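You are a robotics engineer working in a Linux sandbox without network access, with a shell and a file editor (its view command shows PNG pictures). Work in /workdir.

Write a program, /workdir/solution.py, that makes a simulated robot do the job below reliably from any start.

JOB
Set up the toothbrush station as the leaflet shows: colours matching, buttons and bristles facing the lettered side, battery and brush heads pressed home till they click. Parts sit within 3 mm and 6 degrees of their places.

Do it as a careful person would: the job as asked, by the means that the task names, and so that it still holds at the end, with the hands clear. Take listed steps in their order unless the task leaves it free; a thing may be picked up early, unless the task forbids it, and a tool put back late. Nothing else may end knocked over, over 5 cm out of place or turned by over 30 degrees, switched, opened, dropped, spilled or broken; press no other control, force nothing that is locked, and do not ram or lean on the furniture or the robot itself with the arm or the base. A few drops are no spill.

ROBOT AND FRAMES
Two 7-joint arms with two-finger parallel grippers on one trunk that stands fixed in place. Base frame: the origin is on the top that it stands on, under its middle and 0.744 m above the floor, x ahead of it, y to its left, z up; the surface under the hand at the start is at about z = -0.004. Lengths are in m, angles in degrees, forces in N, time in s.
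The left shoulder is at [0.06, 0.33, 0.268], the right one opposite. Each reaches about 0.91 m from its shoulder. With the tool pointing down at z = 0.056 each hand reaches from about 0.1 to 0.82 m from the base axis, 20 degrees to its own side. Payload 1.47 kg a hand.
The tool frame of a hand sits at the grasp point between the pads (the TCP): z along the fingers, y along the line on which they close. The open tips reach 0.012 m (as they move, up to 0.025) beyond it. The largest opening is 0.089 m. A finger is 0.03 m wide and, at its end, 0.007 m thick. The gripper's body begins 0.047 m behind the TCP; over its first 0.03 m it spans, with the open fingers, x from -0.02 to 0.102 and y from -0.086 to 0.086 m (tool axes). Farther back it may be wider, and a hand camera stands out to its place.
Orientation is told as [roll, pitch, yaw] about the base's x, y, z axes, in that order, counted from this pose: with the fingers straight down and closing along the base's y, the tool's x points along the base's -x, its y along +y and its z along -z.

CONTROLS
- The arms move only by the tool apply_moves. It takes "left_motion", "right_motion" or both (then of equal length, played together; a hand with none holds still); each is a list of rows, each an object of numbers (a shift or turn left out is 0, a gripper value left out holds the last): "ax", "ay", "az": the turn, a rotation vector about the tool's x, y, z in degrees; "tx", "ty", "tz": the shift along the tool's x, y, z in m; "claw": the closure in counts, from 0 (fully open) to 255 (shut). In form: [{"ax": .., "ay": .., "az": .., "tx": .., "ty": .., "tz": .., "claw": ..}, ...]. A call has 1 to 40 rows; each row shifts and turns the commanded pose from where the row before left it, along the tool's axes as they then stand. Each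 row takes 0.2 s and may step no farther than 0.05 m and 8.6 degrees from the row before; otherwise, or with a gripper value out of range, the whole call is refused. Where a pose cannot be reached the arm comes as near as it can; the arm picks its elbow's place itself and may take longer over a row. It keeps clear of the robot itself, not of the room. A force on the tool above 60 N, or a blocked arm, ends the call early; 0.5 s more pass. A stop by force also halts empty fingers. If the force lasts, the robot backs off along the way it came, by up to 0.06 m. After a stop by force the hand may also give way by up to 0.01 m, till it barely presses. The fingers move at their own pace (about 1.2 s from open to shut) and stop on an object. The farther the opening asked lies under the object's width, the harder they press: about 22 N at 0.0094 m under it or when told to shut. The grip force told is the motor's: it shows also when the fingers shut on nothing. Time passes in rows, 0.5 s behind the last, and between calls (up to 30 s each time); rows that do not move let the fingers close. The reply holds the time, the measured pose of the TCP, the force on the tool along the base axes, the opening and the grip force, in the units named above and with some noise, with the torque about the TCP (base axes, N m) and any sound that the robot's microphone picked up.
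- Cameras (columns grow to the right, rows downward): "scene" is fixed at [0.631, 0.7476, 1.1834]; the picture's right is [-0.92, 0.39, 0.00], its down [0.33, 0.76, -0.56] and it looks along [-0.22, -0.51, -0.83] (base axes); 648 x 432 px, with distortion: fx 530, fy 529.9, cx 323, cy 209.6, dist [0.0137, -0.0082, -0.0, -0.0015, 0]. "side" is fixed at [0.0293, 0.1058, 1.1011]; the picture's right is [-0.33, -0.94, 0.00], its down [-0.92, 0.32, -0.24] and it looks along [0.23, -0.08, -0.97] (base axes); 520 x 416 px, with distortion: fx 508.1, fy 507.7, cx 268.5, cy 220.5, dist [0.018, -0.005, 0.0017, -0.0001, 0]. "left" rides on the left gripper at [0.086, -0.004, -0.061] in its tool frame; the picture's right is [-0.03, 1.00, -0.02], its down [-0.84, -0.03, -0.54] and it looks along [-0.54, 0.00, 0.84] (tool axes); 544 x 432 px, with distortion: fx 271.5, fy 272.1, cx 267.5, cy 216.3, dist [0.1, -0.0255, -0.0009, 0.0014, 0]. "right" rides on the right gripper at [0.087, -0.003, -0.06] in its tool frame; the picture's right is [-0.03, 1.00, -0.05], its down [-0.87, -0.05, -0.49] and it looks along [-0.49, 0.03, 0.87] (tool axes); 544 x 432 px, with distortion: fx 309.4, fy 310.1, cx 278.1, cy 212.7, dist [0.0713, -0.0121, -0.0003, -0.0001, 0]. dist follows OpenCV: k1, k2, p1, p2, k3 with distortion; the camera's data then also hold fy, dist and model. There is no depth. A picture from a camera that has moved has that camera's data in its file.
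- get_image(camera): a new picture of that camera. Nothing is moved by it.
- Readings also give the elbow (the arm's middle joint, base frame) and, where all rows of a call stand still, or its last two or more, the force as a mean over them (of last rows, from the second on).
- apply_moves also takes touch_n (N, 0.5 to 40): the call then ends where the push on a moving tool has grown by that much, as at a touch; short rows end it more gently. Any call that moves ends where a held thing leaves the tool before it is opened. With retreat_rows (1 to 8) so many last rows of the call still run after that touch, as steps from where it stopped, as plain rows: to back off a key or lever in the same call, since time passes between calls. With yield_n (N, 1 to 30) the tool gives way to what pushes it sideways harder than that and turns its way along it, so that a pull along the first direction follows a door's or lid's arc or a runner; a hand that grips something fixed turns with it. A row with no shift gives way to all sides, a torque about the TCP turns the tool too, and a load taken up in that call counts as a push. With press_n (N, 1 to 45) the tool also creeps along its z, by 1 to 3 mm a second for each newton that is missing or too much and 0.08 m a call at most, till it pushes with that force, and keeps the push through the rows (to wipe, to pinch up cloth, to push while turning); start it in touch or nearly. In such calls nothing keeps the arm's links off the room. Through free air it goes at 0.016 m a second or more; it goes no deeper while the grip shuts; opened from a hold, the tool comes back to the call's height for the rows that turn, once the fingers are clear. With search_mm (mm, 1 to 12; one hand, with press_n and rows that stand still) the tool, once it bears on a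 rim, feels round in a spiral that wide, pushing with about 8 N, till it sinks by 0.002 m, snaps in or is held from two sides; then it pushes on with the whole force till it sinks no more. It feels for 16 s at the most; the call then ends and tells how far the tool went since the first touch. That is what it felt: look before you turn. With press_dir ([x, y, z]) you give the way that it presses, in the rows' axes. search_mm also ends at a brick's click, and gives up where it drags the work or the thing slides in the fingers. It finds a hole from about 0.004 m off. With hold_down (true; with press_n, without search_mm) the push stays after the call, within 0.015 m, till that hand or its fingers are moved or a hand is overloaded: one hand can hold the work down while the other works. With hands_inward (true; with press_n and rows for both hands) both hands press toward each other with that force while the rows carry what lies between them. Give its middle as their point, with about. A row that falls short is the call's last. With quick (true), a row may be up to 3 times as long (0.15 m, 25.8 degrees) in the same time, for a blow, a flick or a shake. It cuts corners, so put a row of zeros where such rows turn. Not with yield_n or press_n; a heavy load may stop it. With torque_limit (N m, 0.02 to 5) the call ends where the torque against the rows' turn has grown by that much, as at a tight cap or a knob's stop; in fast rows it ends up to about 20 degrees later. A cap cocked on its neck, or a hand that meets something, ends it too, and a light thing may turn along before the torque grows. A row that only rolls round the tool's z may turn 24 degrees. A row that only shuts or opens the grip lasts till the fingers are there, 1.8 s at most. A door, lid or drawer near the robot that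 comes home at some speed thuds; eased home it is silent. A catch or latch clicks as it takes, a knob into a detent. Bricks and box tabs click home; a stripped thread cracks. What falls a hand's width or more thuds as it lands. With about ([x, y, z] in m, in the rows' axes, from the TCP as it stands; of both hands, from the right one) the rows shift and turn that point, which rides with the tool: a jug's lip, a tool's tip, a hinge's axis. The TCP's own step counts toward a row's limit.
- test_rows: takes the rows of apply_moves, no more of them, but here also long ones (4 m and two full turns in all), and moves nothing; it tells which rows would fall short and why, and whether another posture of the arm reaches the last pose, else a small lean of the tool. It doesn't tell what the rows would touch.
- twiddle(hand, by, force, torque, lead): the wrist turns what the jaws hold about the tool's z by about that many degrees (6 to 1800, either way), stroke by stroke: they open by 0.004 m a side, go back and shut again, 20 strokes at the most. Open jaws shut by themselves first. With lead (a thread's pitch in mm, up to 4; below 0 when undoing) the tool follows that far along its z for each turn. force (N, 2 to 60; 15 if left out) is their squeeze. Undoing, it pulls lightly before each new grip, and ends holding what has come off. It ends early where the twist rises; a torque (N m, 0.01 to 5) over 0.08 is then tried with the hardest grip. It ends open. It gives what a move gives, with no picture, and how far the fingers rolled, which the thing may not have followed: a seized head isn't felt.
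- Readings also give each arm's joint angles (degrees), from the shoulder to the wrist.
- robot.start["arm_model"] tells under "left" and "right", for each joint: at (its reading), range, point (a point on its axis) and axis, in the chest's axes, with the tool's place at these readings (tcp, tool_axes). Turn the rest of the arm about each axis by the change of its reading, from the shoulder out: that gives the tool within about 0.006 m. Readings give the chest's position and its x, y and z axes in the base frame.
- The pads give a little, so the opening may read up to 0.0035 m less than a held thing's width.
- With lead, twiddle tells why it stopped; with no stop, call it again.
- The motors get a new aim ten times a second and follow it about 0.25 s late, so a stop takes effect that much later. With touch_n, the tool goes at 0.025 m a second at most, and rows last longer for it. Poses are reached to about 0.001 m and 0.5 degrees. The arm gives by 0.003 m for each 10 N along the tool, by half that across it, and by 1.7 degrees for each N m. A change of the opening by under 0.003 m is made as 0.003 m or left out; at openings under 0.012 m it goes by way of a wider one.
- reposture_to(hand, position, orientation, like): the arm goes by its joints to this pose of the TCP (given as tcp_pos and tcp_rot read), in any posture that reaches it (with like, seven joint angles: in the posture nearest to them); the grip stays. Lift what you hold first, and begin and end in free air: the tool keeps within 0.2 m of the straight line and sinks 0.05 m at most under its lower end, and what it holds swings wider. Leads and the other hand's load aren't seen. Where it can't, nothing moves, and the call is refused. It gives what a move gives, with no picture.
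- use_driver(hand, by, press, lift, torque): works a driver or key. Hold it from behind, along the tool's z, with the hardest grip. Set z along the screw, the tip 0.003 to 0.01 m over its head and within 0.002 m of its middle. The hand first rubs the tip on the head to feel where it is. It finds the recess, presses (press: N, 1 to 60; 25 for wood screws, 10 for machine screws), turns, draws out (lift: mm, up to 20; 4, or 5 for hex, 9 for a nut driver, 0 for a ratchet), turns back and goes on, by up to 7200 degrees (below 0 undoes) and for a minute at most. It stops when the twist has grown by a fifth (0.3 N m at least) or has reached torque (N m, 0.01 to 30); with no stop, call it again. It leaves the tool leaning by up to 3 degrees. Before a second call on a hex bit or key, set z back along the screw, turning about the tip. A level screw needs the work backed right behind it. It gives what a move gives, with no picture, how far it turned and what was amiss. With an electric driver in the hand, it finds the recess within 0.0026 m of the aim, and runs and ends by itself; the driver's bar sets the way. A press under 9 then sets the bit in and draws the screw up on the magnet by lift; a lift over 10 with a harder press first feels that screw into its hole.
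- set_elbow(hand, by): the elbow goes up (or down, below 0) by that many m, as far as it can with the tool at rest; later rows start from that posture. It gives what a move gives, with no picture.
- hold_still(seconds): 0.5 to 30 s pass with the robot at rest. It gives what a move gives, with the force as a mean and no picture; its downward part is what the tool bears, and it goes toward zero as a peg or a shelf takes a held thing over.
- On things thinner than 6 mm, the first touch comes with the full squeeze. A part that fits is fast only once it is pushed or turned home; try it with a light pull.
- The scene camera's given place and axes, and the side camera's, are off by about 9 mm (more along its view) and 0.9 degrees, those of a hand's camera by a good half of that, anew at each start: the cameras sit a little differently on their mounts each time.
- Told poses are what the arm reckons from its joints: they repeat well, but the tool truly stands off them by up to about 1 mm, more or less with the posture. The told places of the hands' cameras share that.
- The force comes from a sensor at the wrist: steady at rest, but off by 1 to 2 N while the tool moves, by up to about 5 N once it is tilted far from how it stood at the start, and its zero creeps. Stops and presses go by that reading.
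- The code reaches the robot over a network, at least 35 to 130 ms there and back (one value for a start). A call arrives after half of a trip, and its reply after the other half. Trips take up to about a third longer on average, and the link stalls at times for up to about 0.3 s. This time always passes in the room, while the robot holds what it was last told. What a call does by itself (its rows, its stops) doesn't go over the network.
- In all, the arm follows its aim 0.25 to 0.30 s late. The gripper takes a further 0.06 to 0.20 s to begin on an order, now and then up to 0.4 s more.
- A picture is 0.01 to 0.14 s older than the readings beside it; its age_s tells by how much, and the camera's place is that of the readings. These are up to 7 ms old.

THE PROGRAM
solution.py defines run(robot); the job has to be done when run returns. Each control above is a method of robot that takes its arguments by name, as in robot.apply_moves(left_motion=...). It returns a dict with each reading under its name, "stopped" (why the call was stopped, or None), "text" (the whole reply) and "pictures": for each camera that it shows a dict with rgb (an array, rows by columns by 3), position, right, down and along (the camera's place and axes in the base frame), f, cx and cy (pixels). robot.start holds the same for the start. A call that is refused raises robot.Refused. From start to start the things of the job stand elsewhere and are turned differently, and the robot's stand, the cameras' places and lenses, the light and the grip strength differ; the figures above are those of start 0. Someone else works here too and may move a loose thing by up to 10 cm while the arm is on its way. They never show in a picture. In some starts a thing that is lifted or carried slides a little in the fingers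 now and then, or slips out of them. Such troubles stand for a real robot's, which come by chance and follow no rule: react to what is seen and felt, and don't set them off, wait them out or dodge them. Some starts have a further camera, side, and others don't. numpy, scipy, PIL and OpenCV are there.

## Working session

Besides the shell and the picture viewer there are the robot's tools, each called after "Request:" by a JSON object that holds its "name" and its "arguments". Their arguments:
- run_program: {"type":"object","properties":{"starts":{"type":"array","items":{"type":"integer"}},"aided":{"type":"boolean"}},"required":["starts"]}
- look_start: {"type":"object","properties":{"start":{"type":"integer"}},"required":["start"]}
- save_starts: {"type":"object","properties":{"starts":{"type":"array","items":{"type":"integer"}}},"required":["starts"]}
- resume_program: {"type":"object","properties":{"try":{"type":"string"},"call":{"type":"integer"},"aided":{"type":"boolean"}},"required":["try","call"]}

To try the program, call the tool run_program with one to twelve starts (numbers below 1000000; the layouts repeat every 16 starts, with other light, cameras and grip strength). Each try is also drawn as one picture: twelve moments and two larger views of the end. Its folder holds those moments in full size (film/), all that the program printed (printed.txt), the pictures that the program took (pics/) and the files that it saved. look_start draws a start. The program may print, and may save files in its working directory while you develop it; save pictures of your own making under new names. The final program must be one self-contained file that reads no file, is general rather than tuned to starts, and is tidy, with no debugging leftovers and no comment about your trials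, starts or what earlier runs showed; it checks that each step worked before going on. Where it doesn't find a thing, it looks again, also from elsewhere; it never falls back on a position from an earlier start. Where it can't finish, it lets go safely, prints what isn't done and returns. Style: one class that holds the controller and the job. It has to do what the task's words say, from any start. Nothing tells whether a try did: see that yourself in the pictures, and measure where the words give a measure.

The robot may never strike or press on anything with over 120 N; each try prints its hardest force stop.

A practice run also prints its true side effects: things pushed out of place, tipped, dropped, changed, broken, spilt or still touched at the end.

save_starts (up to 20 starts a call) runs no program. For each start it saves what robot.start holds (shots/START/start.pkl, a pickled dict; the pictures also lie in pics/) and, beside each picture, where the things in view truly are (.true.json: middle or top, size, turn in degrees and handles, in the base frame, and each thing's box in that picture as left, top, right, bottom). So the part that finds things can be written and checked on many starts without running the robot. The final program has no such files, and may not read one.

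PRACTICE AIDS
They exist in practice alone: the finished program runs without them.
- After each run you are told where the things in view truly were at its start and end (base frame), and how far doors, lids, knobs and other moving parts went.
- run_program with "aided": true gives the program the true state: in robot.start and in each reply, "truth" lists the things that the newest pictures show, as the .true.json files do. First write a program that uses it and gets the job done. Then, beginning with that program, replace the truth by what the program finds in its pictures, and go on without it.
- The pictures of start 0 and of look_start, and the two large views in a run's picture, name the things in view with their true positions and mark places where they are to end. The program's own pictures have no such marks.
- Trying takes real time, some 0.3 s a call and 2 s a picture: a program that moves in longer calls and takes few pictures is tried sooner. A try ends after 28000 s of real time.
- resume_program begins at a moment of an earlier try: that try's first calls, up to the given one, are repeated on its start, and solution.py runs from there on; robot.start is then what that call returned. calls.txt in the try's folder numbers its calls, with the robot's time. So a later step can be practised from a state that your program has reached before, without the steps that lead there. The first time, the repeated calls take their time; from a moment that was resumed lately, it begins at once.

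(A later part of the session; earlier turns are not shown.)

View /workdir/viz/m_scene0.png

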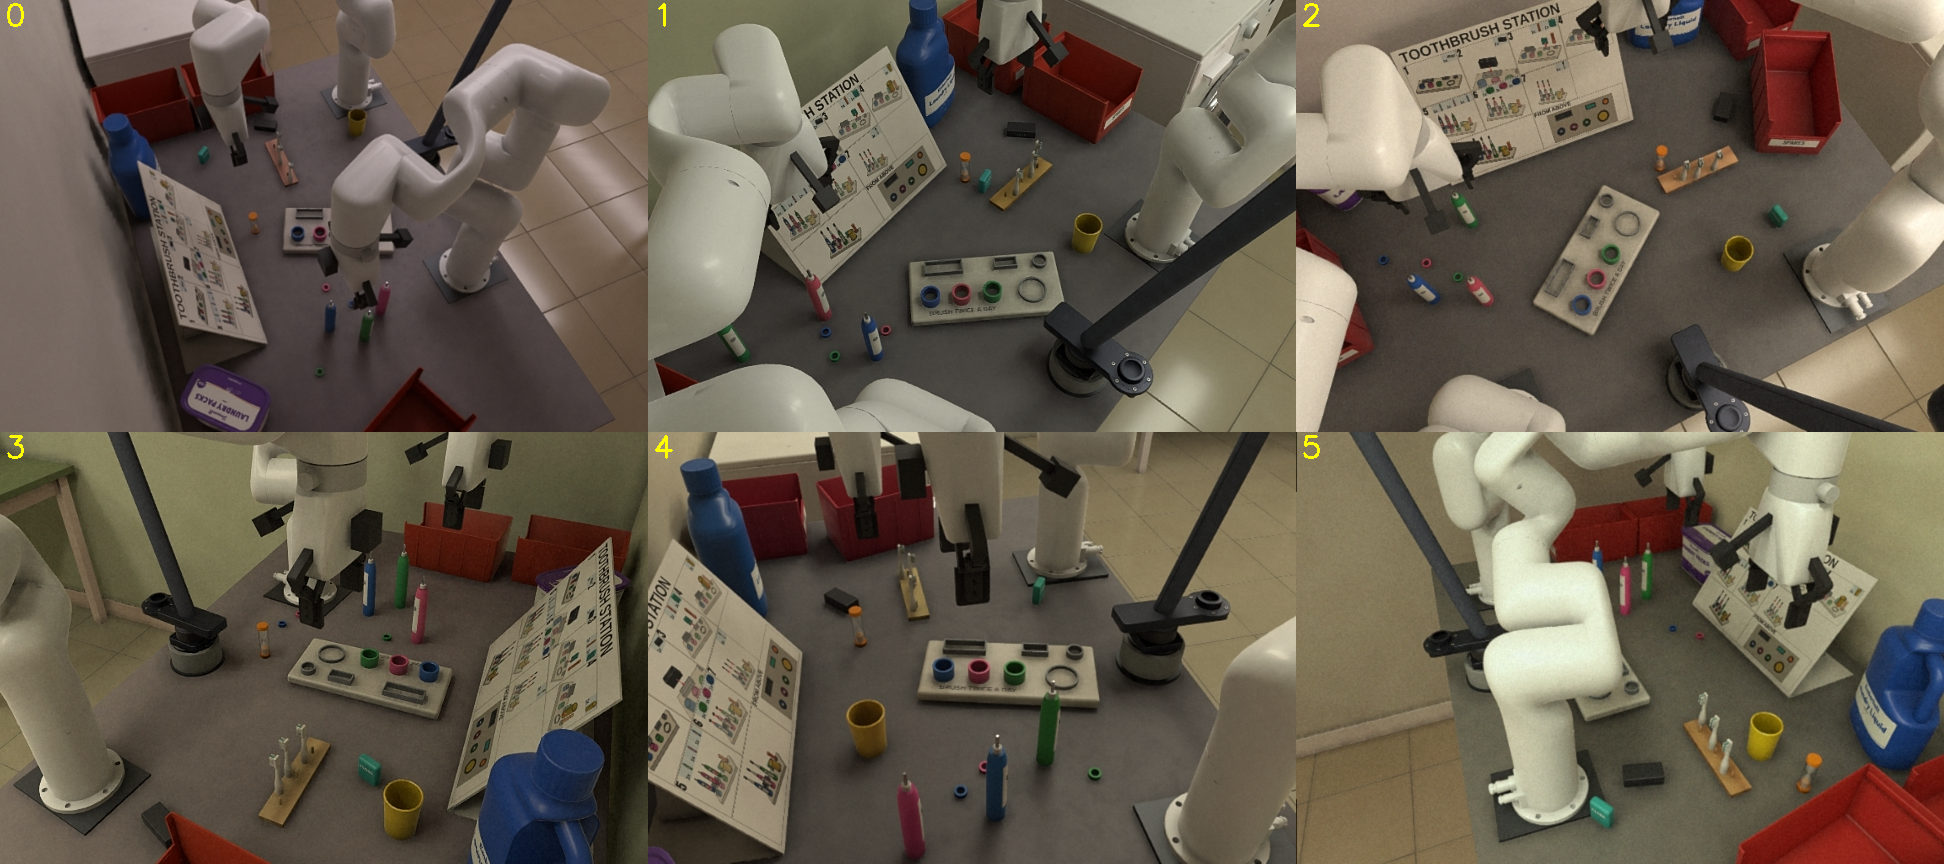

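View /workdir/viz/m_scene1.png

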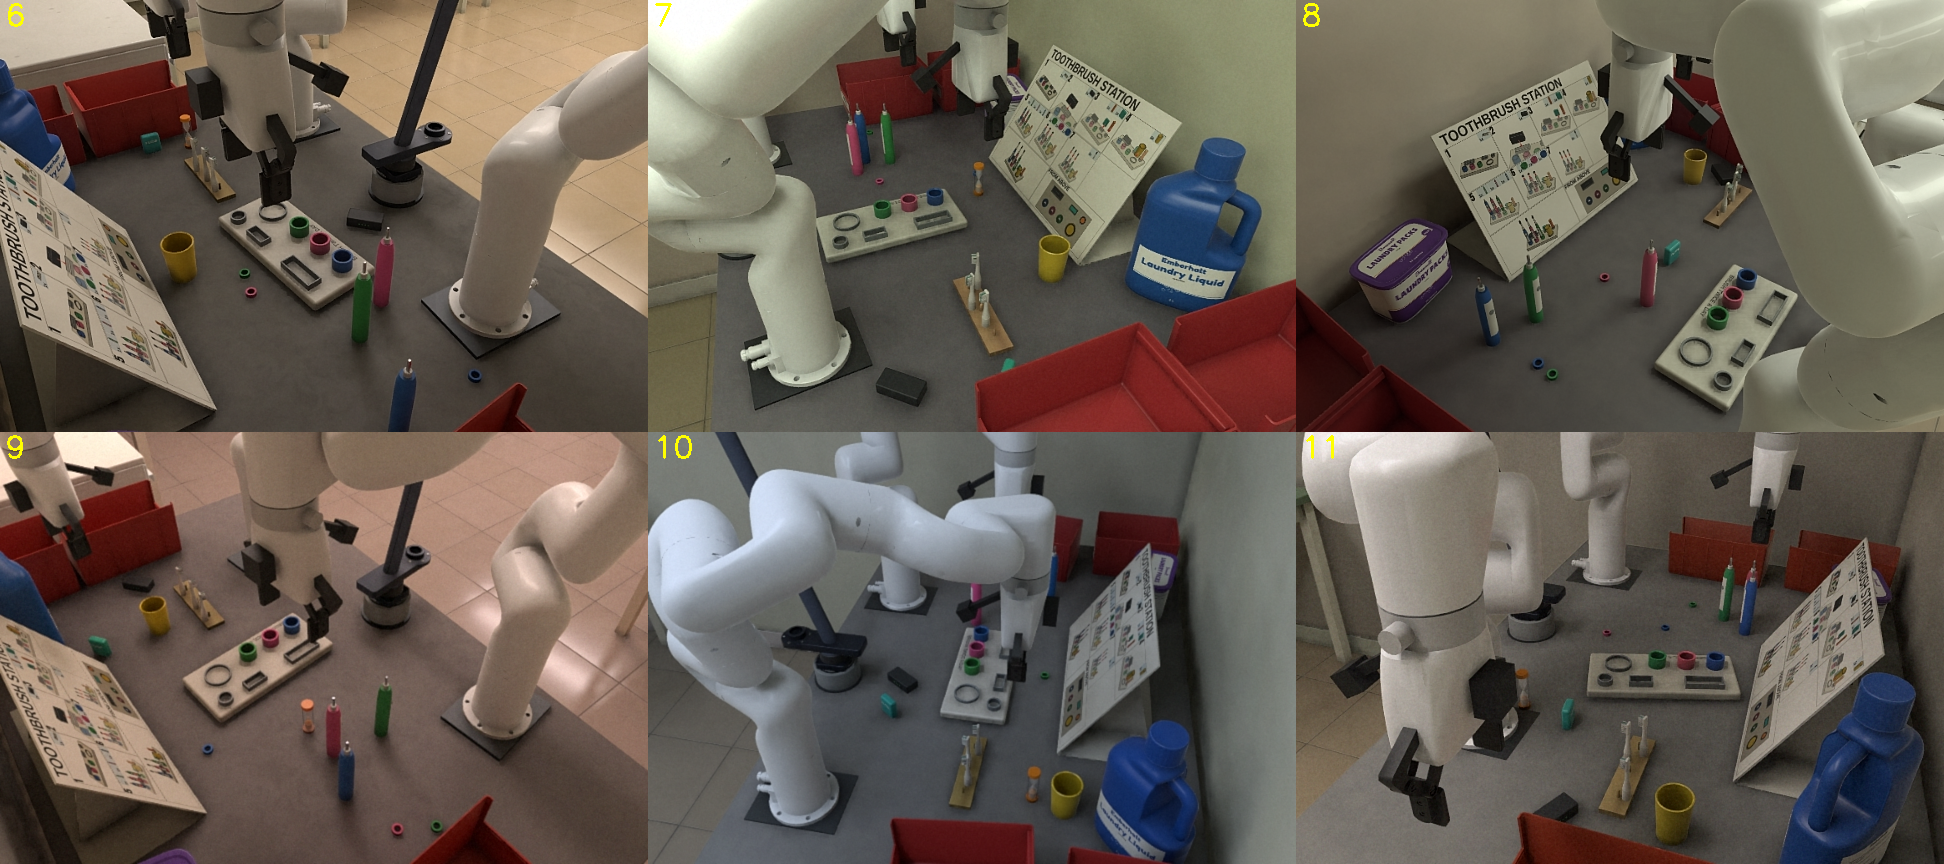

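View /workdir/viz/m_scene2.png

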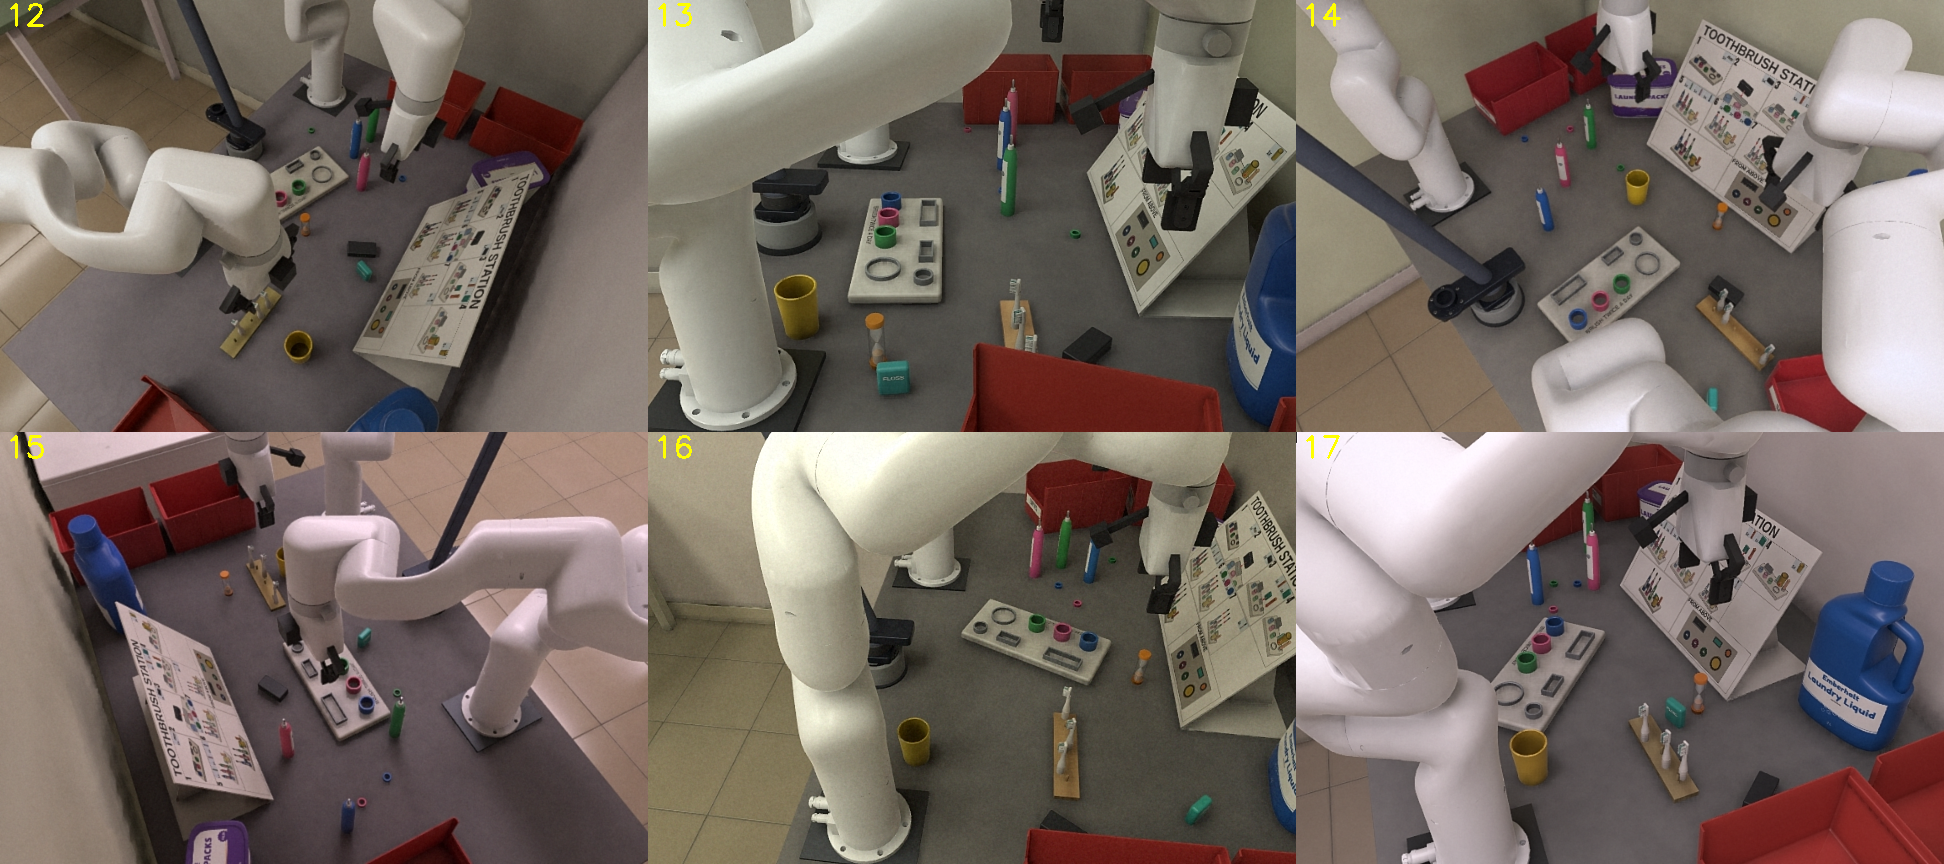

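```bash
cd /workdir; cat > dev/truth.py <<'E'
import json,numpy as np,os
def truth(s):
    th={}
    for ss in [s%16, s%16+16]:
      for c in ['scene','side','left','right']:
        p=f'/workdir/shots/{ss}/pics/000_{c}.true.json'
        if not os.path.exists(p): continue
        for x in json.load(open(p))['things']:
            th[(x['name'],tuple(x['centre']))]=x
    return [th[k] for k in sorted(th)]
if __name__=='__main__':
    import collections
    d=collections.defaultdict(list)
    for s in range(16):
        for x in truth(s): d[x['name']].append((s,x))
    for n in d:
        print(n)
        for s,x in d[n]:
            if n in('station base','battery pack','leaflet','floss box','sand timer','rinse cup') : print('  ',s,x['centre'],x['size'],x['yaw'],x['tilt'],x['foot_top_z'])
        c=np.array([x['centre'] for s,x in d[n]]);print(len(c),c.min(0),c.max(0),set(x['tilt'] for s,x in d[n]), [x['yaw'] for s,x in d[n]])
E
python3 dev/truth.py
```

```text
battery pack
   0 [0.351, -0.316, 0.007] [0.066, 0.021, 0.032] 148.0 90 [-0.004, 0.017]
   1 [0.453, -0.365, 0.008] [0.066, 0.021, 0.032] -140.0 90 [-0.003, 0.018]
   1 [0.454, -0.365, 0.008] [0.066, 0.021, 0.032] -140.0 90 [-0.003, 0.018]
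   2 [0.482, -0.317, 0.004] [0.065, 0.02, 0.032] -41.0 90 [-0.006, 0.014]
   3 [0.231, -0.325, 0.007] [0.067, 0.021, 0.032] 167.0 90 [-0.004, 0.017]
   4 [0.511, -0.281, 0.003] [0.067, 0.021, 0.032] -49.0 90 [-0.008, 0.013]
   5 [0.214, -0.352, 0.006] [0.068, 0.022, 0.033] 167.0 90 [-0.004, 0.017]
   6 [0.11, 0.055, 0.004] [0.066, 0.021, 0.032] 136.0 90 [-0.007, 0.014]
   7 [0.165, -0.454, 0.007] [0.067, 0.021, 0.033] 133.0 90 [-0.003, 0.018]
   8 [0.393, -0.371, 0.01] [0.068, 0.021, 0.033] -45.0 90 [-0.001, 0.021]
   9 [0.347, -0.452, 0.001] [0.065, 0.02, 0.032] 122.0 90 [-0.009, 0.012]
   10 [0.152, 0.004, 0.008] [0.07, 0.022, 0.034] -33.0 90 [-0.003, 0.019]
   11 [0.261, -0.48, 0.01] [0.066, 0.021, 0.032] 64.0 90 [0.0, 0.02]
   12 [0.453, -0.081, 0.01] [0.07, 0.022, 0.034] 32.0 90 [-0.001, 0.021]
   13 [0.468, -0.235, 0.001] [0.065, 0.021, 0.032] -130.0 90 [-0.009, 0.012]
   14 [0.374, -0.287, 0.004] [0.067, 0.021, 0.032] -82.0 90 [-0.006, 0.015]
   15 [0.452, 0.059, 0.003] [0.065, 0.02, 0.031] 116.0 90 [-0.007, 0.013]
17 [ 0.11  -0.48   0.001] [0.511 0.059 0.01 ] {90} [148.0, -140.0, -140.0, -41.0, 167.0, -49.0, 167.0, 136.0, 133.0, -45.0, 122.0, -33.0, 64.0, 32.0, -130.0, -82.0, 116.0]
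blue brush collar
16 [ 0.078  0.019 -0.005] [0.529 0.45  0.003] {0} [-144.0, -157.0, -43.0, -51.0, 48.0, -152.0, 137.0, 110.0, -16.0, 136.0, 71.0, 77.0, 92.0, -65.0, 110.0, -97.0]
blue toothbrush handle
16 [0.189 0.09  0.067] [0.541 0.431 0.08 ] {0} [-89.0, -93.0, -83.0, -36.0, -113.0, -72.0, -81.0, -102.0, -93.0, -55.0, -126.0, -92.0, -82.0, -55.0, -97.0, -52.0]
brush head
49 [ 0.29  -0.431  0.039] [ 0.394 -0.095  0.049] {0} [-86.0, -109.0, -73.0, -79.0, -72.0, -76.0, -76.0, -80.0, -103.0, -92.0, -91.0, -87.0, -87.0, -90.0, -95.0, -86.0, -75.0, -79.0, -88.0, -72.0, -83.0, -78.0, -87.0, -88.0, -114.0, -104.0, -96.0, -80.0, -91.0, -85.0, -107.0, -105.0, -76.0, -81.0, -95.0, -107.0, -100.0, -79.0, -85.0, -78.0, -102.0, -68.0, -95.0, -102.0, -104.0, -100.0, -81.0, -100.0, -91.0]
floss box
   0 [0.554, -0.267, 0.018] [0.038, 0.015, 0.043] 42.0 0 [-0.004, 0.04]
   1 [0.397, -0.183, 0.019] [0.038, 0.015, 0.043] -71.0 0 [-0.003, 0.04]
   2 [0.209, -0.287, 0.015] [0.037, 0.015, 0.043] -173.0 0 [-0.006, 0.036]
   3 [0.438, -0.094, 0.018] [0.038, 0.015, 0.044] -14.0 0 [-0.004, 0.04]
   4 [0.133, -0.217, 0.014] [0.038, 0.015, 0.044] -124.0 0 [-0.008, 0.036]
   5 [0.127, -0.407, 0.018] [0.039, 0.016, 0.045] 125.0 0 [-0.004, 0.041]
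   6 [0.38, -0.391, 0.015] [0.038, 0.015, 0.044] -1.0 0 [-0.007, 0.037]
   7 [0.304, -0.513, 0.019] [0.038, 0.015, 0.044] -136.0 0 [-0.003, 0.041]
   8 [0.368, -0.037, 0.022] [0.039, 0.016, 0.045] 80.0 0 [-0.001, 0.044]
   9 [0.508, -0.315, 0.013] [0.037, 0.015, 0.043] -60.0 0 [-0.009, 0.034]
   10 [0.151, -0.092, 0.02] [0.04, 0.016, 0.046] 143.0 0 [-0.003, 0.043]
   11 [0.2, -0.277, 0.021] [0.038, 0.015, 0.043] -82.0 0 [0.0, 0.043]
   12 [0.49, -0.131, 0.022] [0.04, 0.016, 0.046] 163.0 0 [-0.001, 0.045]
   13 [0.237, -0.313, 0.013] [0.037, 0.015, 0.043] -169.0 0 [-0.009, 0.034]
   14 [0.188, -0.423, 0.016] [0.038, 0.015, 0.044] 43.0 0 [-0.006, 0.038]
   15 [0.208, 0.043, 0.014] [0.037, 0.015, 0.043] -160.0 0 [-0.007, 0.036]
16 [ 0.127 -0.513  0.013] [0.554 0.043 0.022] {0} [42.0, -71.0, -173.0, -14.0, -124.0, 125.0, -1.0, -136.0, 80.0, -60.0, 143.0, -82.0, 163.0, -169.0, 43.0, -160.0]
green brush collar
16 [ 0.114  0.049 -0.005] [0.491 0.422 0.003] {0} [120.0, 109.0, 61.0, 178.0, -154.0, 13.0, 179.0, 80.0, -53.0, 148.0, -63.0, 14.0, -53.0, -178.0, 91.0, -77.0]
green toothbrush handle
16 [0.231 0.114 0.067] [0.508 0.399 0.08 ] {0} [-118.0, -85.0, -82.0, -120.0, -106.0, -67.0, -73.0, -107.0, -86.0, -116.0, -119.0, -56.0, -110.0, -62.0, -99.0, -110.0]
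laundry detergent
8 [ 0.61  -0.439  0.133] [ 0.73  -0.21   0.141] {0} [-102.0, -71.0, -77.0, -134.0, -70.0, -46.0, -100.0, -131.0]
leaflet
   0 [0.663, 0.107, 0.127] [0.413, 0.189, 0.261] -92.0 0 [-0.004, 0.257]
   1 [0.563, 0.043, 0.125] [0.403, 0.185, 0.255] -82.0 0 [-0.003, 0.252]
   2 [0.636, 0.073, 0.122] [0.406, 0.186, 0.257] -92.0 0 [-0.006, 0.25]
   3 [0.625, 0.138, 0.132] [0.431, 0.197, 0.272] -81.0 0 [-0.004, 0.268]
   5 [0.634, -0.062, 0.118] [0.388, 0.178, 0.245] -85.0 0 [-0.004, 0.241]
   7 [0.665, -0.149, 0.131] [0.423, 0.194, 0.267] -95.0 0 [-0.003, 0.264]
   9 [0.632, -0.084, 0.12] [0.407, 0.186, 0.257] -95.0 0 [-0.009, 0.248]
   10 [0.61, 0.067, 0.129] [0.418, 0.192, 0.264] -90.0 0 [-0.003, 0.262]
   11 [0.588, -0.116, 0.134] [0.427, 0.196, 0.27] -90.0 0 [0.0, 0.269]
   12 [0.647, -0.073, 0.135] [0.43, 0.197, 0.272] -85.0 0 [-0.001, 0.27]
   15 [0.638, 0.081, 0.12] [0.401, 0.184, 0.254] -93.0 0 [-0.007, 0.247]
11 [ 0.563 -0.149  0.118] [0.665 0.138 0.135] {0} [-92.0, -82.0, -92.0, -81.0, -85.0, -95.0, -95.0, -90.0, -90.0, -85.0, -93.0]
lid
16 [ 0.595 -0.473  0.102] [0.73  0.401 0.266] {0} [-102.0, -56.0, -71.0, -105.0, -52.0, -77.0, -112.0, -37.0, -125.0, -53.0, -134.0, -46.0, -107.0, -100.0, -131.0, -82.0]
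pink brush collar
15 [ 0.09  -0.015 -0.005] [0.483 0.489 0.003] {0} [-41.0, 153.0, 112.0, -9.0, 110.0, 10.0, -65.0, 122.0, 63.0, 28.0, 92.0, 83.0, 136.0, -7.0, -119.0]
pink toothbrush handle
16 [0.196 0.083 0.067] [0.486 0.416 0.08 ] {0} [-93.0, -61.0, -83.0, -36.0, -84.0, -69.0, -56.0, -99.0, -59.0, -115.0, -75.0, -95.0, -88.0, -66.0, -52.0, -113.0]
rinse cup
   0 [0.108, -0.197, 0.032] [0.053, 0.051, 0.071] -134.0 0 [-0.004, 0.067]
   1 [0.154, -0.212, 0.033] [0.053, 0.051, 0.071] 168.0 0 [-0.003, 0.068]
   1 [0.155, -0.212, 0.033] [0.053, 0.051, 0.071] 168.0 0 [-0.003, 0.068]
   2 [0.169, -0.167, 0.029] [0.052, 0.051, 0.07] 49.0 0 [-0.006, 0.063]
   3 [0.515, -0.148, 0.032] [0.053, 0.052, 0.072] -153.0 0 [-0.004, 0.068]
   4 [0.475, 0.09, 0.028] [0.053, 0.052, 0.071] 177.0 0 [-0.008, 0.064]
   5 [0.434, -0.365, 0.032] [0.055, 0.053, 0.074] 110.0 0 [-0.004, 0.069]
   6 [0.449, 0.014, 0.029] [0.053, 0.052, 0.071] 102.0 0 [-0.007, 0.065]
   7 [0.493, -0.345, 0.033] [0.054, 0.052, 0.072] 38.0 0 [-0.003, 0.069]
   8 [0.451, -0.322, 0.036] [0.055, 0.053, 0.073] -141.0 0 [-0.001, 0.072]
   9 [0.385, -0.297, 0.026] [0.052, 0.051, 0.07] -16.0 0 [-0.009, 0.061]
   10 [0.537, -0.268, 0.035] [0.056, 0.054, 0.075] 108.0 0 [-0.003, 0.072]
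   11 [0.425, -0.451, 0.035] [0.053, 0.052, 0.071] -68.0 0 [0.0, 0.071]
   12 [0.475, -0.364, 0.036] [0.056, 0.055, 0.075] 149.0 0 [-0.001, 0.074]
   13 [0.095, -0.217, 0.026] [0.052, 0.051, 0.07] 101.0 0 [-0.009, 0.061]
   14 [0.4, 0.023, 0.03] [0.053, 0.052, 0.072] -107.0 0 [-0.006, 0.066]
   15 [0.269, -0.245, 0.028] [0.052, 0.05, 0.069] -91.0 0 [-0.007, 0.063]
17 [ 0.095 -0.451  0.026] [0.537 0.09  0.036] {0} [-134.0, 168.0, 168.0, 49.0, -153.0, 177.0, 110.0, 102.0, 38.0, -141.0, -16.0, 108.0, -68.0, 149.0, 101.0, -107.0, -91.0]
sand timer
   0 [0.5, 0.016, 0.034] [0.022, 0.022, 0.075] -173.0 0 [-0.004, 0.072]
   1 [0.444, -0.17, 0.035] [0.022, 0.022, 0.075] -118.0 0 [-0.003, 0.072]
   2 [0.412, -0.129, 0.031] [0.021, 0.021, 0.074] -60.0 0 [-0.006, 0.068]
   3 [0.111, 0.08, 0.035] [0.022, 0.022, 0.076] -34.0 0 [-0.004, 0.073]
   4 [0.48, -0.152, 0.03] [0.022, 0.022, 0.076] 152.0 0 [-0.008, 0.068]
   5 [0.462, -0.457, 0.035] [0.022, 0.022, 0.078] -8.0 0 [-0.004, 0.074]
   6 [0.302, -0.369, 0.031] [0.022, 0.022, 0.076] -94.0 0 [-0.007, 0.069]
   7 [0.495, -0.054, 0.035] [0.022, 0.022, 0.077] -69.0 0 [-0.003, 0.073]
   8 [0.19, -0.361, 0.038] [0.022, 0.022, 0.078] 107.0 0 [-0.001, 0.077]
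   9 [0.33, 0.115, 0.028] [0.021, 0.021, 0.074] 95.0 0 [-0.009, 0.066]
   10 [0.477, -0.254, 0.037] [0.023, 0.023, 0.08] 34.0 0 [-0.003, 0.077]
   11 [0.107, -0.258, 0.037] [0.022, 0.022, 0.076] 71.0 0 [0.0, 0.075]
   12 [0.31, -0.119, 0.039] [0.023, 0.023, 0.08] 40.0 0 [-0.001, 0.078]
   13 [0.209, -0.273, 0.028] [0.022, 0.022, 0.075] -29.0 0 [-0.009, 0.066]
   14 [0.486, -0.159, 0.032] [0.022, 0.022, 0.076] 149.0 0 [-0.006, 0.07]
   15 [0.432, -0.252, 0.03] [0.021, 0.021, 0.074] -30.0 0 [-0.007, 0.067]
16 [ 0.107 -0.457  0.028] [0.5   0.115 0.039] {0} [-173.0, -118.0, -60.0, -34.0, 152.0, -8.0, -94.0, -69.0, 107.0, 95.0, 34.0, 71.0, 40.0, -29.0, 149.0, -30.0]
station base
   0 [0.304, 0.105, 0.018] [0.282, 0.131, 0.043] 156.0 0 [-0.004, 0.04]
   1 [0.22, 0.002, 0.019] [0.282, 0.132, 0.043] -130.0 0 [-0.003, 0.04]
   2 [0.281, 0.068, 0.015] [0.278, 0.13, 0.043] -52.0 0 [-0.006, 0.036]
   3 [0.329, 0.119, 0.018] [0.286, 0.134, 0.044] -171.0 0 [-0.004, 0.04]
   4 [0.242, -0.015, 0.014] [0.285, 0.133, 0.044] 165.0 0 [-0.008, 0.036]
   5 [0.212, -0.05, 0.018] [0.293, 0.137, 0.045] -86.0 0 [-0.004, 0.041]
   6 [0.26, 0.051, 0.015] [0.284, 0.133, 0.044] -80.0 0 [-0.007, 0.037]
   7 [0.279, -0.084, 0.019] [0.287, 0.134, 0.044] 177.0 0 [-0.003, 0.041]
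   8 [0.195, 0.073, 0.022] [0.292, 0.136, 0.045] 85.0 0 [-0.001, 0.044]
   9 [0.299, -0.064, 0.013] [0.279, 0.13, 0.043] -1.0 0 [-0.009, 0.034]
   10 [0.329, 0.063, 0.02] [0.299, 0.14, 0.046] -90.0 0 [-0.003, 0.043]
   11 [0.319, -0.094, 0.021] [0.283, 0.132, 0.043] -162.0 0 [0.0, 0.043]
   12 [0.198, -0.037, 0.022] [0.3, 0.14, 0.046] 73.0 0 [-0.001, 0.045]
   13 [0.194, -0.02, 0.013] [0.281, 0.131, 0.043] -84.0 0 [-0.009, 0.034]
   14 [0.202, -0.122, 0.016] [0.286, 0.133, 0.044] 2.0 0 [-0.006, 0.038]
   15 [0.319, 0.101, 0.014] [0.277, 0.129, 0.043] -90.0 0 [-0.007, 0.036]
16 [ 0.194 -0.122  0.013] [0.329 0.119 0.022] {0} [156.0, -130.0, -52.0, -171.0, 165.0, -86.0, -80.0, 177.0, 85.0, -1.0, -90.0, -162.0, 73.0, -84.0, 2.0, -90.0]
parts bin
1 [ 0.391 -0.644  0.057] [ 0.391 -0.644  0.057] {0} [-90.0]
```

```bash
cd /workdir; cat > solution.py <<'E'
import numpy as np, pickle
from scipy.spatial.transform import Rotation as Ro
R0=np.diag([-1.,1,-1])
def rot(rpy): return Ro.from_euler('xyz',rpy,degrees=True).as_matrix()@R0
class C:
    def __init__(s,r):
        s.r=r; s.o=r.start; s.shots=[]
    def pose(s,h): return np.array(s.o[h+'_tcp_pos']),rot(s.o[h+'_tcp_rot'])
    def go(s,h,p,R,claw=None,**k):
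        p0,Ra=s.pose(h); p=np.array(p)
        rv=Ro.from_matrix(Ra.T@R).as_rotvec()
        n=int(max(np.linalg.norm(p-p0)/0.04,np.degrees(np.linalg.norm(rv))/8,0))+1
        rows=[];Rc=Ra
        for i in range(n):
            t=Rc.T@(p-p0)/n;a=np.degrees(rv/n)
            rows.append(dict(tx=t[0],ty=t[1],tz=t[2],ax=a[0],ay=a[1],az=a[2]))
            if claw is not None: rows[-1]['claw']=claw
            Rc=Rc@Ro.from_rotvec(rv/n).as_matrix()
        s.o=s.r.apply_moves(**{h+'_motion':rows},**k)
        print(h,np.round(p,4),s.o[h+'_tcp_pos'],s.o[h+'_tcp_rot'],s.o['stopped'],s.o['time'],list(s.o['pictures']))
    def shot(s,c):
        o=s.r.get_image(camera=c); s.shots.append(o['pictures'][c]); return o
def run(robot):
    c=C(robot)
    print([a for a in dir(robot) if a[0]!='_'])
    c.go('right',[0.35,-0.25,0.33],rot([0,0,0]))
    print(c.o['text']); print(c.o.keys())
    R=rot([0,-25,0])
    c.go('left',[0.50,0.107,0.26],R)
    o=c.shot('left'); print(o['text'],o.keys())
    for z,x in((0.225,0.645),(0.155,0.60),(0.085,0.555)):
        for y in (0.23,0.107,-0.02) if z>0.1 else (0.2,0.12):
            c.go('left',[x-0.02,y,z+0.01],R); c.shot('left')
    c.go('left',[0.45,0.15,0.3],rot([0,0,0]))
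    c.go('left',[0.33,0.10,0.12],rot([0,20,0]));c.shot('left')
    c.go('right',[0.35,-0.316,0.25],rot([0,0,0]))
    c.go('right',[0.35,-0.34,0.08],rot([0,0,0]));c.shot('right')
    c.go('right',[0.35,-0.316,0.2],rot([0,0,0]))
    c.go('right',[0.35,-0.16,0.13],rot([0,0,0]));c.shot('right')
    pickle.dump(c.shots,open('shots.pkl','wb'))
E
```

```text
(no output)
```

Request:
{"name": "run_program", "arguments": {"starts": [0], "aided": true}}

```text
start 0: the program ran to its end; ended at 30 s after 28 calls; force stops 0; side effects: none; picture: runs/003_start0/film.png
truly, at the start (base frame, m): station base middle [0.304, 0.105, 0.018], turned 156.0 degrees; blue toothbrush handle middle [0.428, 0.335, 0.073], turned -89.0 degrees; blue brush collar middle [0.356, 0.303, 0.0], turned -144.0 degrees; pink toothbrush handle middle [0.3, 0.343, 0.073], turned -93.0 degrees; pink brush collar middle [0.397, 0.239, 0.0], turned -41.0 degrees; green toothbrush handle middle [0.364, 0.388, 0.073], turned -118.0 degrees; green brush collar middle [0.491, 0.422, 0.0], turned 120.0 degrees; floss box middle [0.554, -0.267, 0.018], turned 42.0 degrees; sand timer middle [0.5, 0.016, 0.034], turned -173.0 degrees; rinse cup middle [0.108, -0.197, 0.032], turned -134.0 degrees; brush head middle [0.357, -0.095, 0.044], turned -109.0 degrees; brush head middle [0.361, -0.162, 0.044], turned -73.0 degrees; brush head middle [0.346, -0.21, 0.044], turned -86.0 degrees; battery pack middle [0.351, -0.316, 0.007], turned 148.0 degrees; lid middle [0.73, -0.21, 0.263], turned -102.0 degrees; leaflet middle [0.663, 0.107, 0.127], turned -92.0 degrees
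truly, at the end (base frame, m): station base middle [0.304, 0.105, 0.018], turned 156.0 degrees; blue toothbrush handle middle [0.428, 0.335, 0.073], turned -89.0 degrees; blue brush collar middle [0.356, 0.303, 0.0], turned -144.0 degrees; pink toothbrush handle middle [0.3, 0.343, 0.073], turned -93.0 degrees; pink brush collar middle [0.397, 0.239, 0.0], turned -41.0 degrees; green toothbrush handle middle [0.364, 0.388, 0.073], turned -118.0 degrees; green brush collar middle [0.491, 0.422, 0.0], turned 120.0 degrees; floss box middle [0.554, -0.267, 0.018], turned 42.0 degrees; sand timer middle [0.5, 0.016, 0.034], turned -173.0 degrees; rinse cup middle [0.108, -0.197, 0.032], turned -134.0 degrees; brush head middle [0.357, -0.095, 0.044], turned -109.0 degrees; brush head middle [0.361, -0.162, 0.044], turned -73.0 degrees; brush head middle [0.346, -0.21, 0.044], turned -86.0 degrees; battery pack middle [0.351, -0.316, 0.007], turned 148.0 degrees; parts bin middle [0.414, -0.443, 0.064], turned -94.0 degrees; leaflet middle [0.663, 0.107, 0.127], turned -92.0 degrees
 2.4
left_tcp_pos: [0.4187, 0.3851, 0.3358]
left_tcp_rot: [0.0, 0.0, 0.0]
left_wrist_force: [0.0, 0.1, -0.1]
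left_torque: [-0.01, 0.0, 0.0]
left_gripper_width: 0.0887
left_finger_force: 0.1
left_joint angles: [-36.5, -24.6, 22.0, 121.1, 9.1, 82.0, 162.4]
left_elbow: [0.0091, 0.2679, 0.5551]
right_tcp_pos: [0.3499, -0.2503, 0.3297]
right_tcp_rot: [0.1, -0.1, 0.0]
right_wrist_force: [0.3, 0.2, -0.4]
right_torque: [-0.04, 0.04, 0.0]
right_gripper_width: 0.0887
right_finger_force: 0.0
right_joint angles: [7.9, -35.1, 5.3, 131.4, 3.1, 83.5, -168.1]
right_elbow: [-0.065, -0.343, 0.5381]
right joints allow a turn about the tool's z of: [360.0, -100.0]
chest position: [0.0001, -0.0002, 0.268]
chest axes: [[1.0, -0.0001, 0.0], [0.0001, 1.0, 0.0], [0.0, 0.0, 1.0]]
dict_keys(['stopped', 'text', 'time', 'left_tcp_pos', 'left_tcp_rot', 'left_wrist_force', 'left_torque', 'left_gripper_width', 'left_finger_force', 'left_joint angles', 'left_elbow', 'right_tcp_pos', 'right_tcp_rot', 'right_wrist_force', 'right_torque', 'right_gripper_width', 'right_finger_force', 'right_joint angles', 'right_elbow', "right joints allow a turn about the tool's z of", 'chest position', 'chest axes', 'truth', 'pictures'])
left [0.5   0.107 0.26 ] [0.5005, 0.1066, 0.2598] [-0.1, -24.9, 0.1] None 4.6 []
taken dict_keys(['stopped', 'text', 'taken', 'truth', 'pictures'])
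left [0.625 0.23  0.235] [0.6251, 0.2291, 0.2361] [-0.2, -24.8, -0.1] None 6.2 []
left [0.625 0.107 0.235] [0.6251, 0.108, 0.2336] [0.4, -25.1, 0.0] None 7.7 []
left [ 0.625 -0.02   0.235] [0.6246, -0.0018, 0.2362] [0.1, -25.2, -0.2] None 9.9 []
left [0.58  0.23  0.165] [0.5794, 0.2296, 0.1641] [-0.3, -25.0, 0.1] None 12.8 []
left [0.58  0.107 0.165] [0.5809, 0.1054, 0.1642] [0.3, -25.1, -0.1] None 14.3 []
left [ 0.58  -0.02   0.165] [0.5793, -0.0181, 0.1652] [-0.2, -24.8, -0.3] None 15.9 []
left [0.535 0.2   0.095] [0.534, 0.1987, 0.0953] [0.0, -25.1, 0.4] None 17.7 []
left [0.535 0.12  0.095] [0.5347, 0.1195, 0.0949] [0.2, -24.9, -0.1] None 19.2 []
left [0.45 0.15 0.3 ] [0.4495, 0.1509, 0.2998] [-0.1, -0.4, 0.0] None 21.1 []
left [0.33 0.1  0.12] [0.3294, 0.0998, 0.1211] [0.2, 20.2, 0.1] None 23.0 []
right [ 0.35  -0.316  0.25 ] [0.3504, -0.3164, 0.2498] [0.1, 0.0, 0.0] None 24.3 []
right [ 0.35 -0.34  0.08] [0.3564, -0.34, 0.0903] [-0.7, -0.8, -0.4] None 25.9 []
right [ 0.35  -0.316  0.2  ] [0.3456, -0.3175, 0.1898] [0.6, 0.7, 0.4] None 27.9 []
right [ 0.35 -0.16  0.13] [0.3495, -0.1591, 0.1305] [-0.2, 0.1, 0.0] None 29.6 []
```

```bash
cd /workdir; ls runs/003_start0 runs/003_start0/*/; head -c 900 runs/003_start0/printed.txt; cat runs/003_start0/calls.txt | cut -c1-200; cat > dev/show.py <<'E'
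import sys,pickle,numpy as np,cv2
from PIL import Image
def mosaic(ims,out,cols=2,scale=1.0,flip=False,gain=1.0,labels=None):
    r=[]
    for i,im in enumerate(ims):
        if flip: im=im[::-1,::-1]
        im=np.clip(im.astype(np.float32)*gain,0,255).astype(np.uint8)
        im=cv2.resize(im,None,fx=scale,fy=scale,interpolation=cv2.INTER_CUBIC if scale>1 else cv2.INTER_AREA)
        im=np.ascontiguousarray(im)
        cv2.putText(im,str(labels[i] if labels else i),(4,16),0,0.55,(255,255,0),1)
        r.append(im)
    H=max(i.shape[0] for i in r);W=max(i.shape[1] for i in r)
    r=[np.pad(i,((0,H-i.shape[0]),(0,W-i.shape[1]),(0,0))) for i in r]
    while len(r)%cols: r.append(r[0]*0)
    Image.fromarray(np.vstack([np.hstack(r[i:i+cols]) for i in range(0,len(r),cols)])).save(out)
E
python3 -c "
import sys;sys.path.insert(0,'dev')
from show import *
s=pickle.load(open('runs/003_start0/shots.pkl','rb'))
mosaic([s[i]['rgb'] for i in (1,2,3,4)],'viz/a.png',2,1.7,True,1.4)
mosaic([s[i]['rgb'] for i in (5,6,7,8)],'viz/b.png',2,1.7,True,1.4)
mosaic([s[i]['rgb'] for i in (0,9,10,11)],'viz/c.png',2,1.7,True,1.4)
"
```

```text
runs/003_start0:
calls.txt
film
film.png
pics
printed.txt
shots.pkl
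solution.py

runs/003_start0/film/:
00_0s.png
01_6s.png
02_6s.png
03_13s.png
04_13s.png
05_19s.png
06_19s.png
07_24s.png
08_24s.png
09_30s.png
10_30s.png
11_30s.png

runs/003_start0/pics/:
000_left.json
000_left.png
000_right.json
000_right.png
000_scene.json
000_scene.png
000_side.json
000_side.png
003_left.json
003_left.png
006_left.json
006_left.png
008_left.json
008_left.png
010_left.json
010_left.png
013_left.json
013_left.png
015_left.json
015_left.png
017_left.json
017_left.png
019_left.json
019_left.png
022_left.json
022_left.png
025_left.json
025_left.png
029_right.json
029_right.png
033_right.json
033_right.png
['Refused', 'start']
right [ 0.35 -0.25  0.33] [0.3499, -0.2503, 0.3297] [0.1, -0.1, 0.0] None 2.4 []
time: 2.4
left_tcp_pos: [0.4187, 0.3851, 0.3358]
left_tcp_rot: [0.0, 0.0, 0.0]
left_wrist_force: [0.0, 0.1, -0.1]
left_torque: [-0.01, 0.0, 0.0]
left_gripper_width: 0.0887
left_finger_force: 0.1
left_joint angles: [-36.5, -24.6, 22.0, 121.1, 9.1, 82.0, 162.4]
left_elbow: [0.0091, 0.2679, 0.5551]
right_tcp_pos: [0.3499, -0.2503, 0.3297]
right_tcp_rot: [0.1, -0.1, 0.0]
right_wrist_force: [0.3, 0.2, -0.4]
right_torque: [-0.04, 0.04, 0.0]
right_gripper_width: 0.0887
right_finger_force: 0.0
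right_joint angles: [7.9, -35.1, 5.3, 131.4, 3.1, 83.5, -168.1]
right_elbow: [-0.065, -0.343, 0.5381]
right joints allow a turn about the tool's z of: [360.0, -100.0]
chest position: [0.0001, -0.0002, 0.268]
chest axes: [[1.0, -0.0001, 0.0], [0.0001, 1.0, 0.0], [0.0, 0.0, 1.0]]
dict_keys(['stopped', 'text'1 2.4 s apply_moves
2 4.6 s apply_moves
3 4.6 s get_image
4 6.2 s apply_moves
5 6.3 s get_image
6 7.7 s apply_moves
7 7.7 s get_image
8 9.9 s apply_moves
9 10.0 s get_image
10 12.8 s apply_moves
11 12.9 s get_image
12 14.3 s apply_moves
13 14.3 s get_image
14 15.9 s apply_moves
15 15.9 s get_image
16 17.7 s apply_moves
17 17.8 s get_image
18 19.2 s apply_moves
19 19.2 s get_image
20 21.1 s apply_moves
21 23.0 s apply_moves
22 23.1 s get_image
23 24.3 s apply_moves
24 25.9 s apply_moves
25 25.9 s get_image
26 27.9 s apply_moves
27 29.6 s apply_moves
28 29.7 s get_image
```

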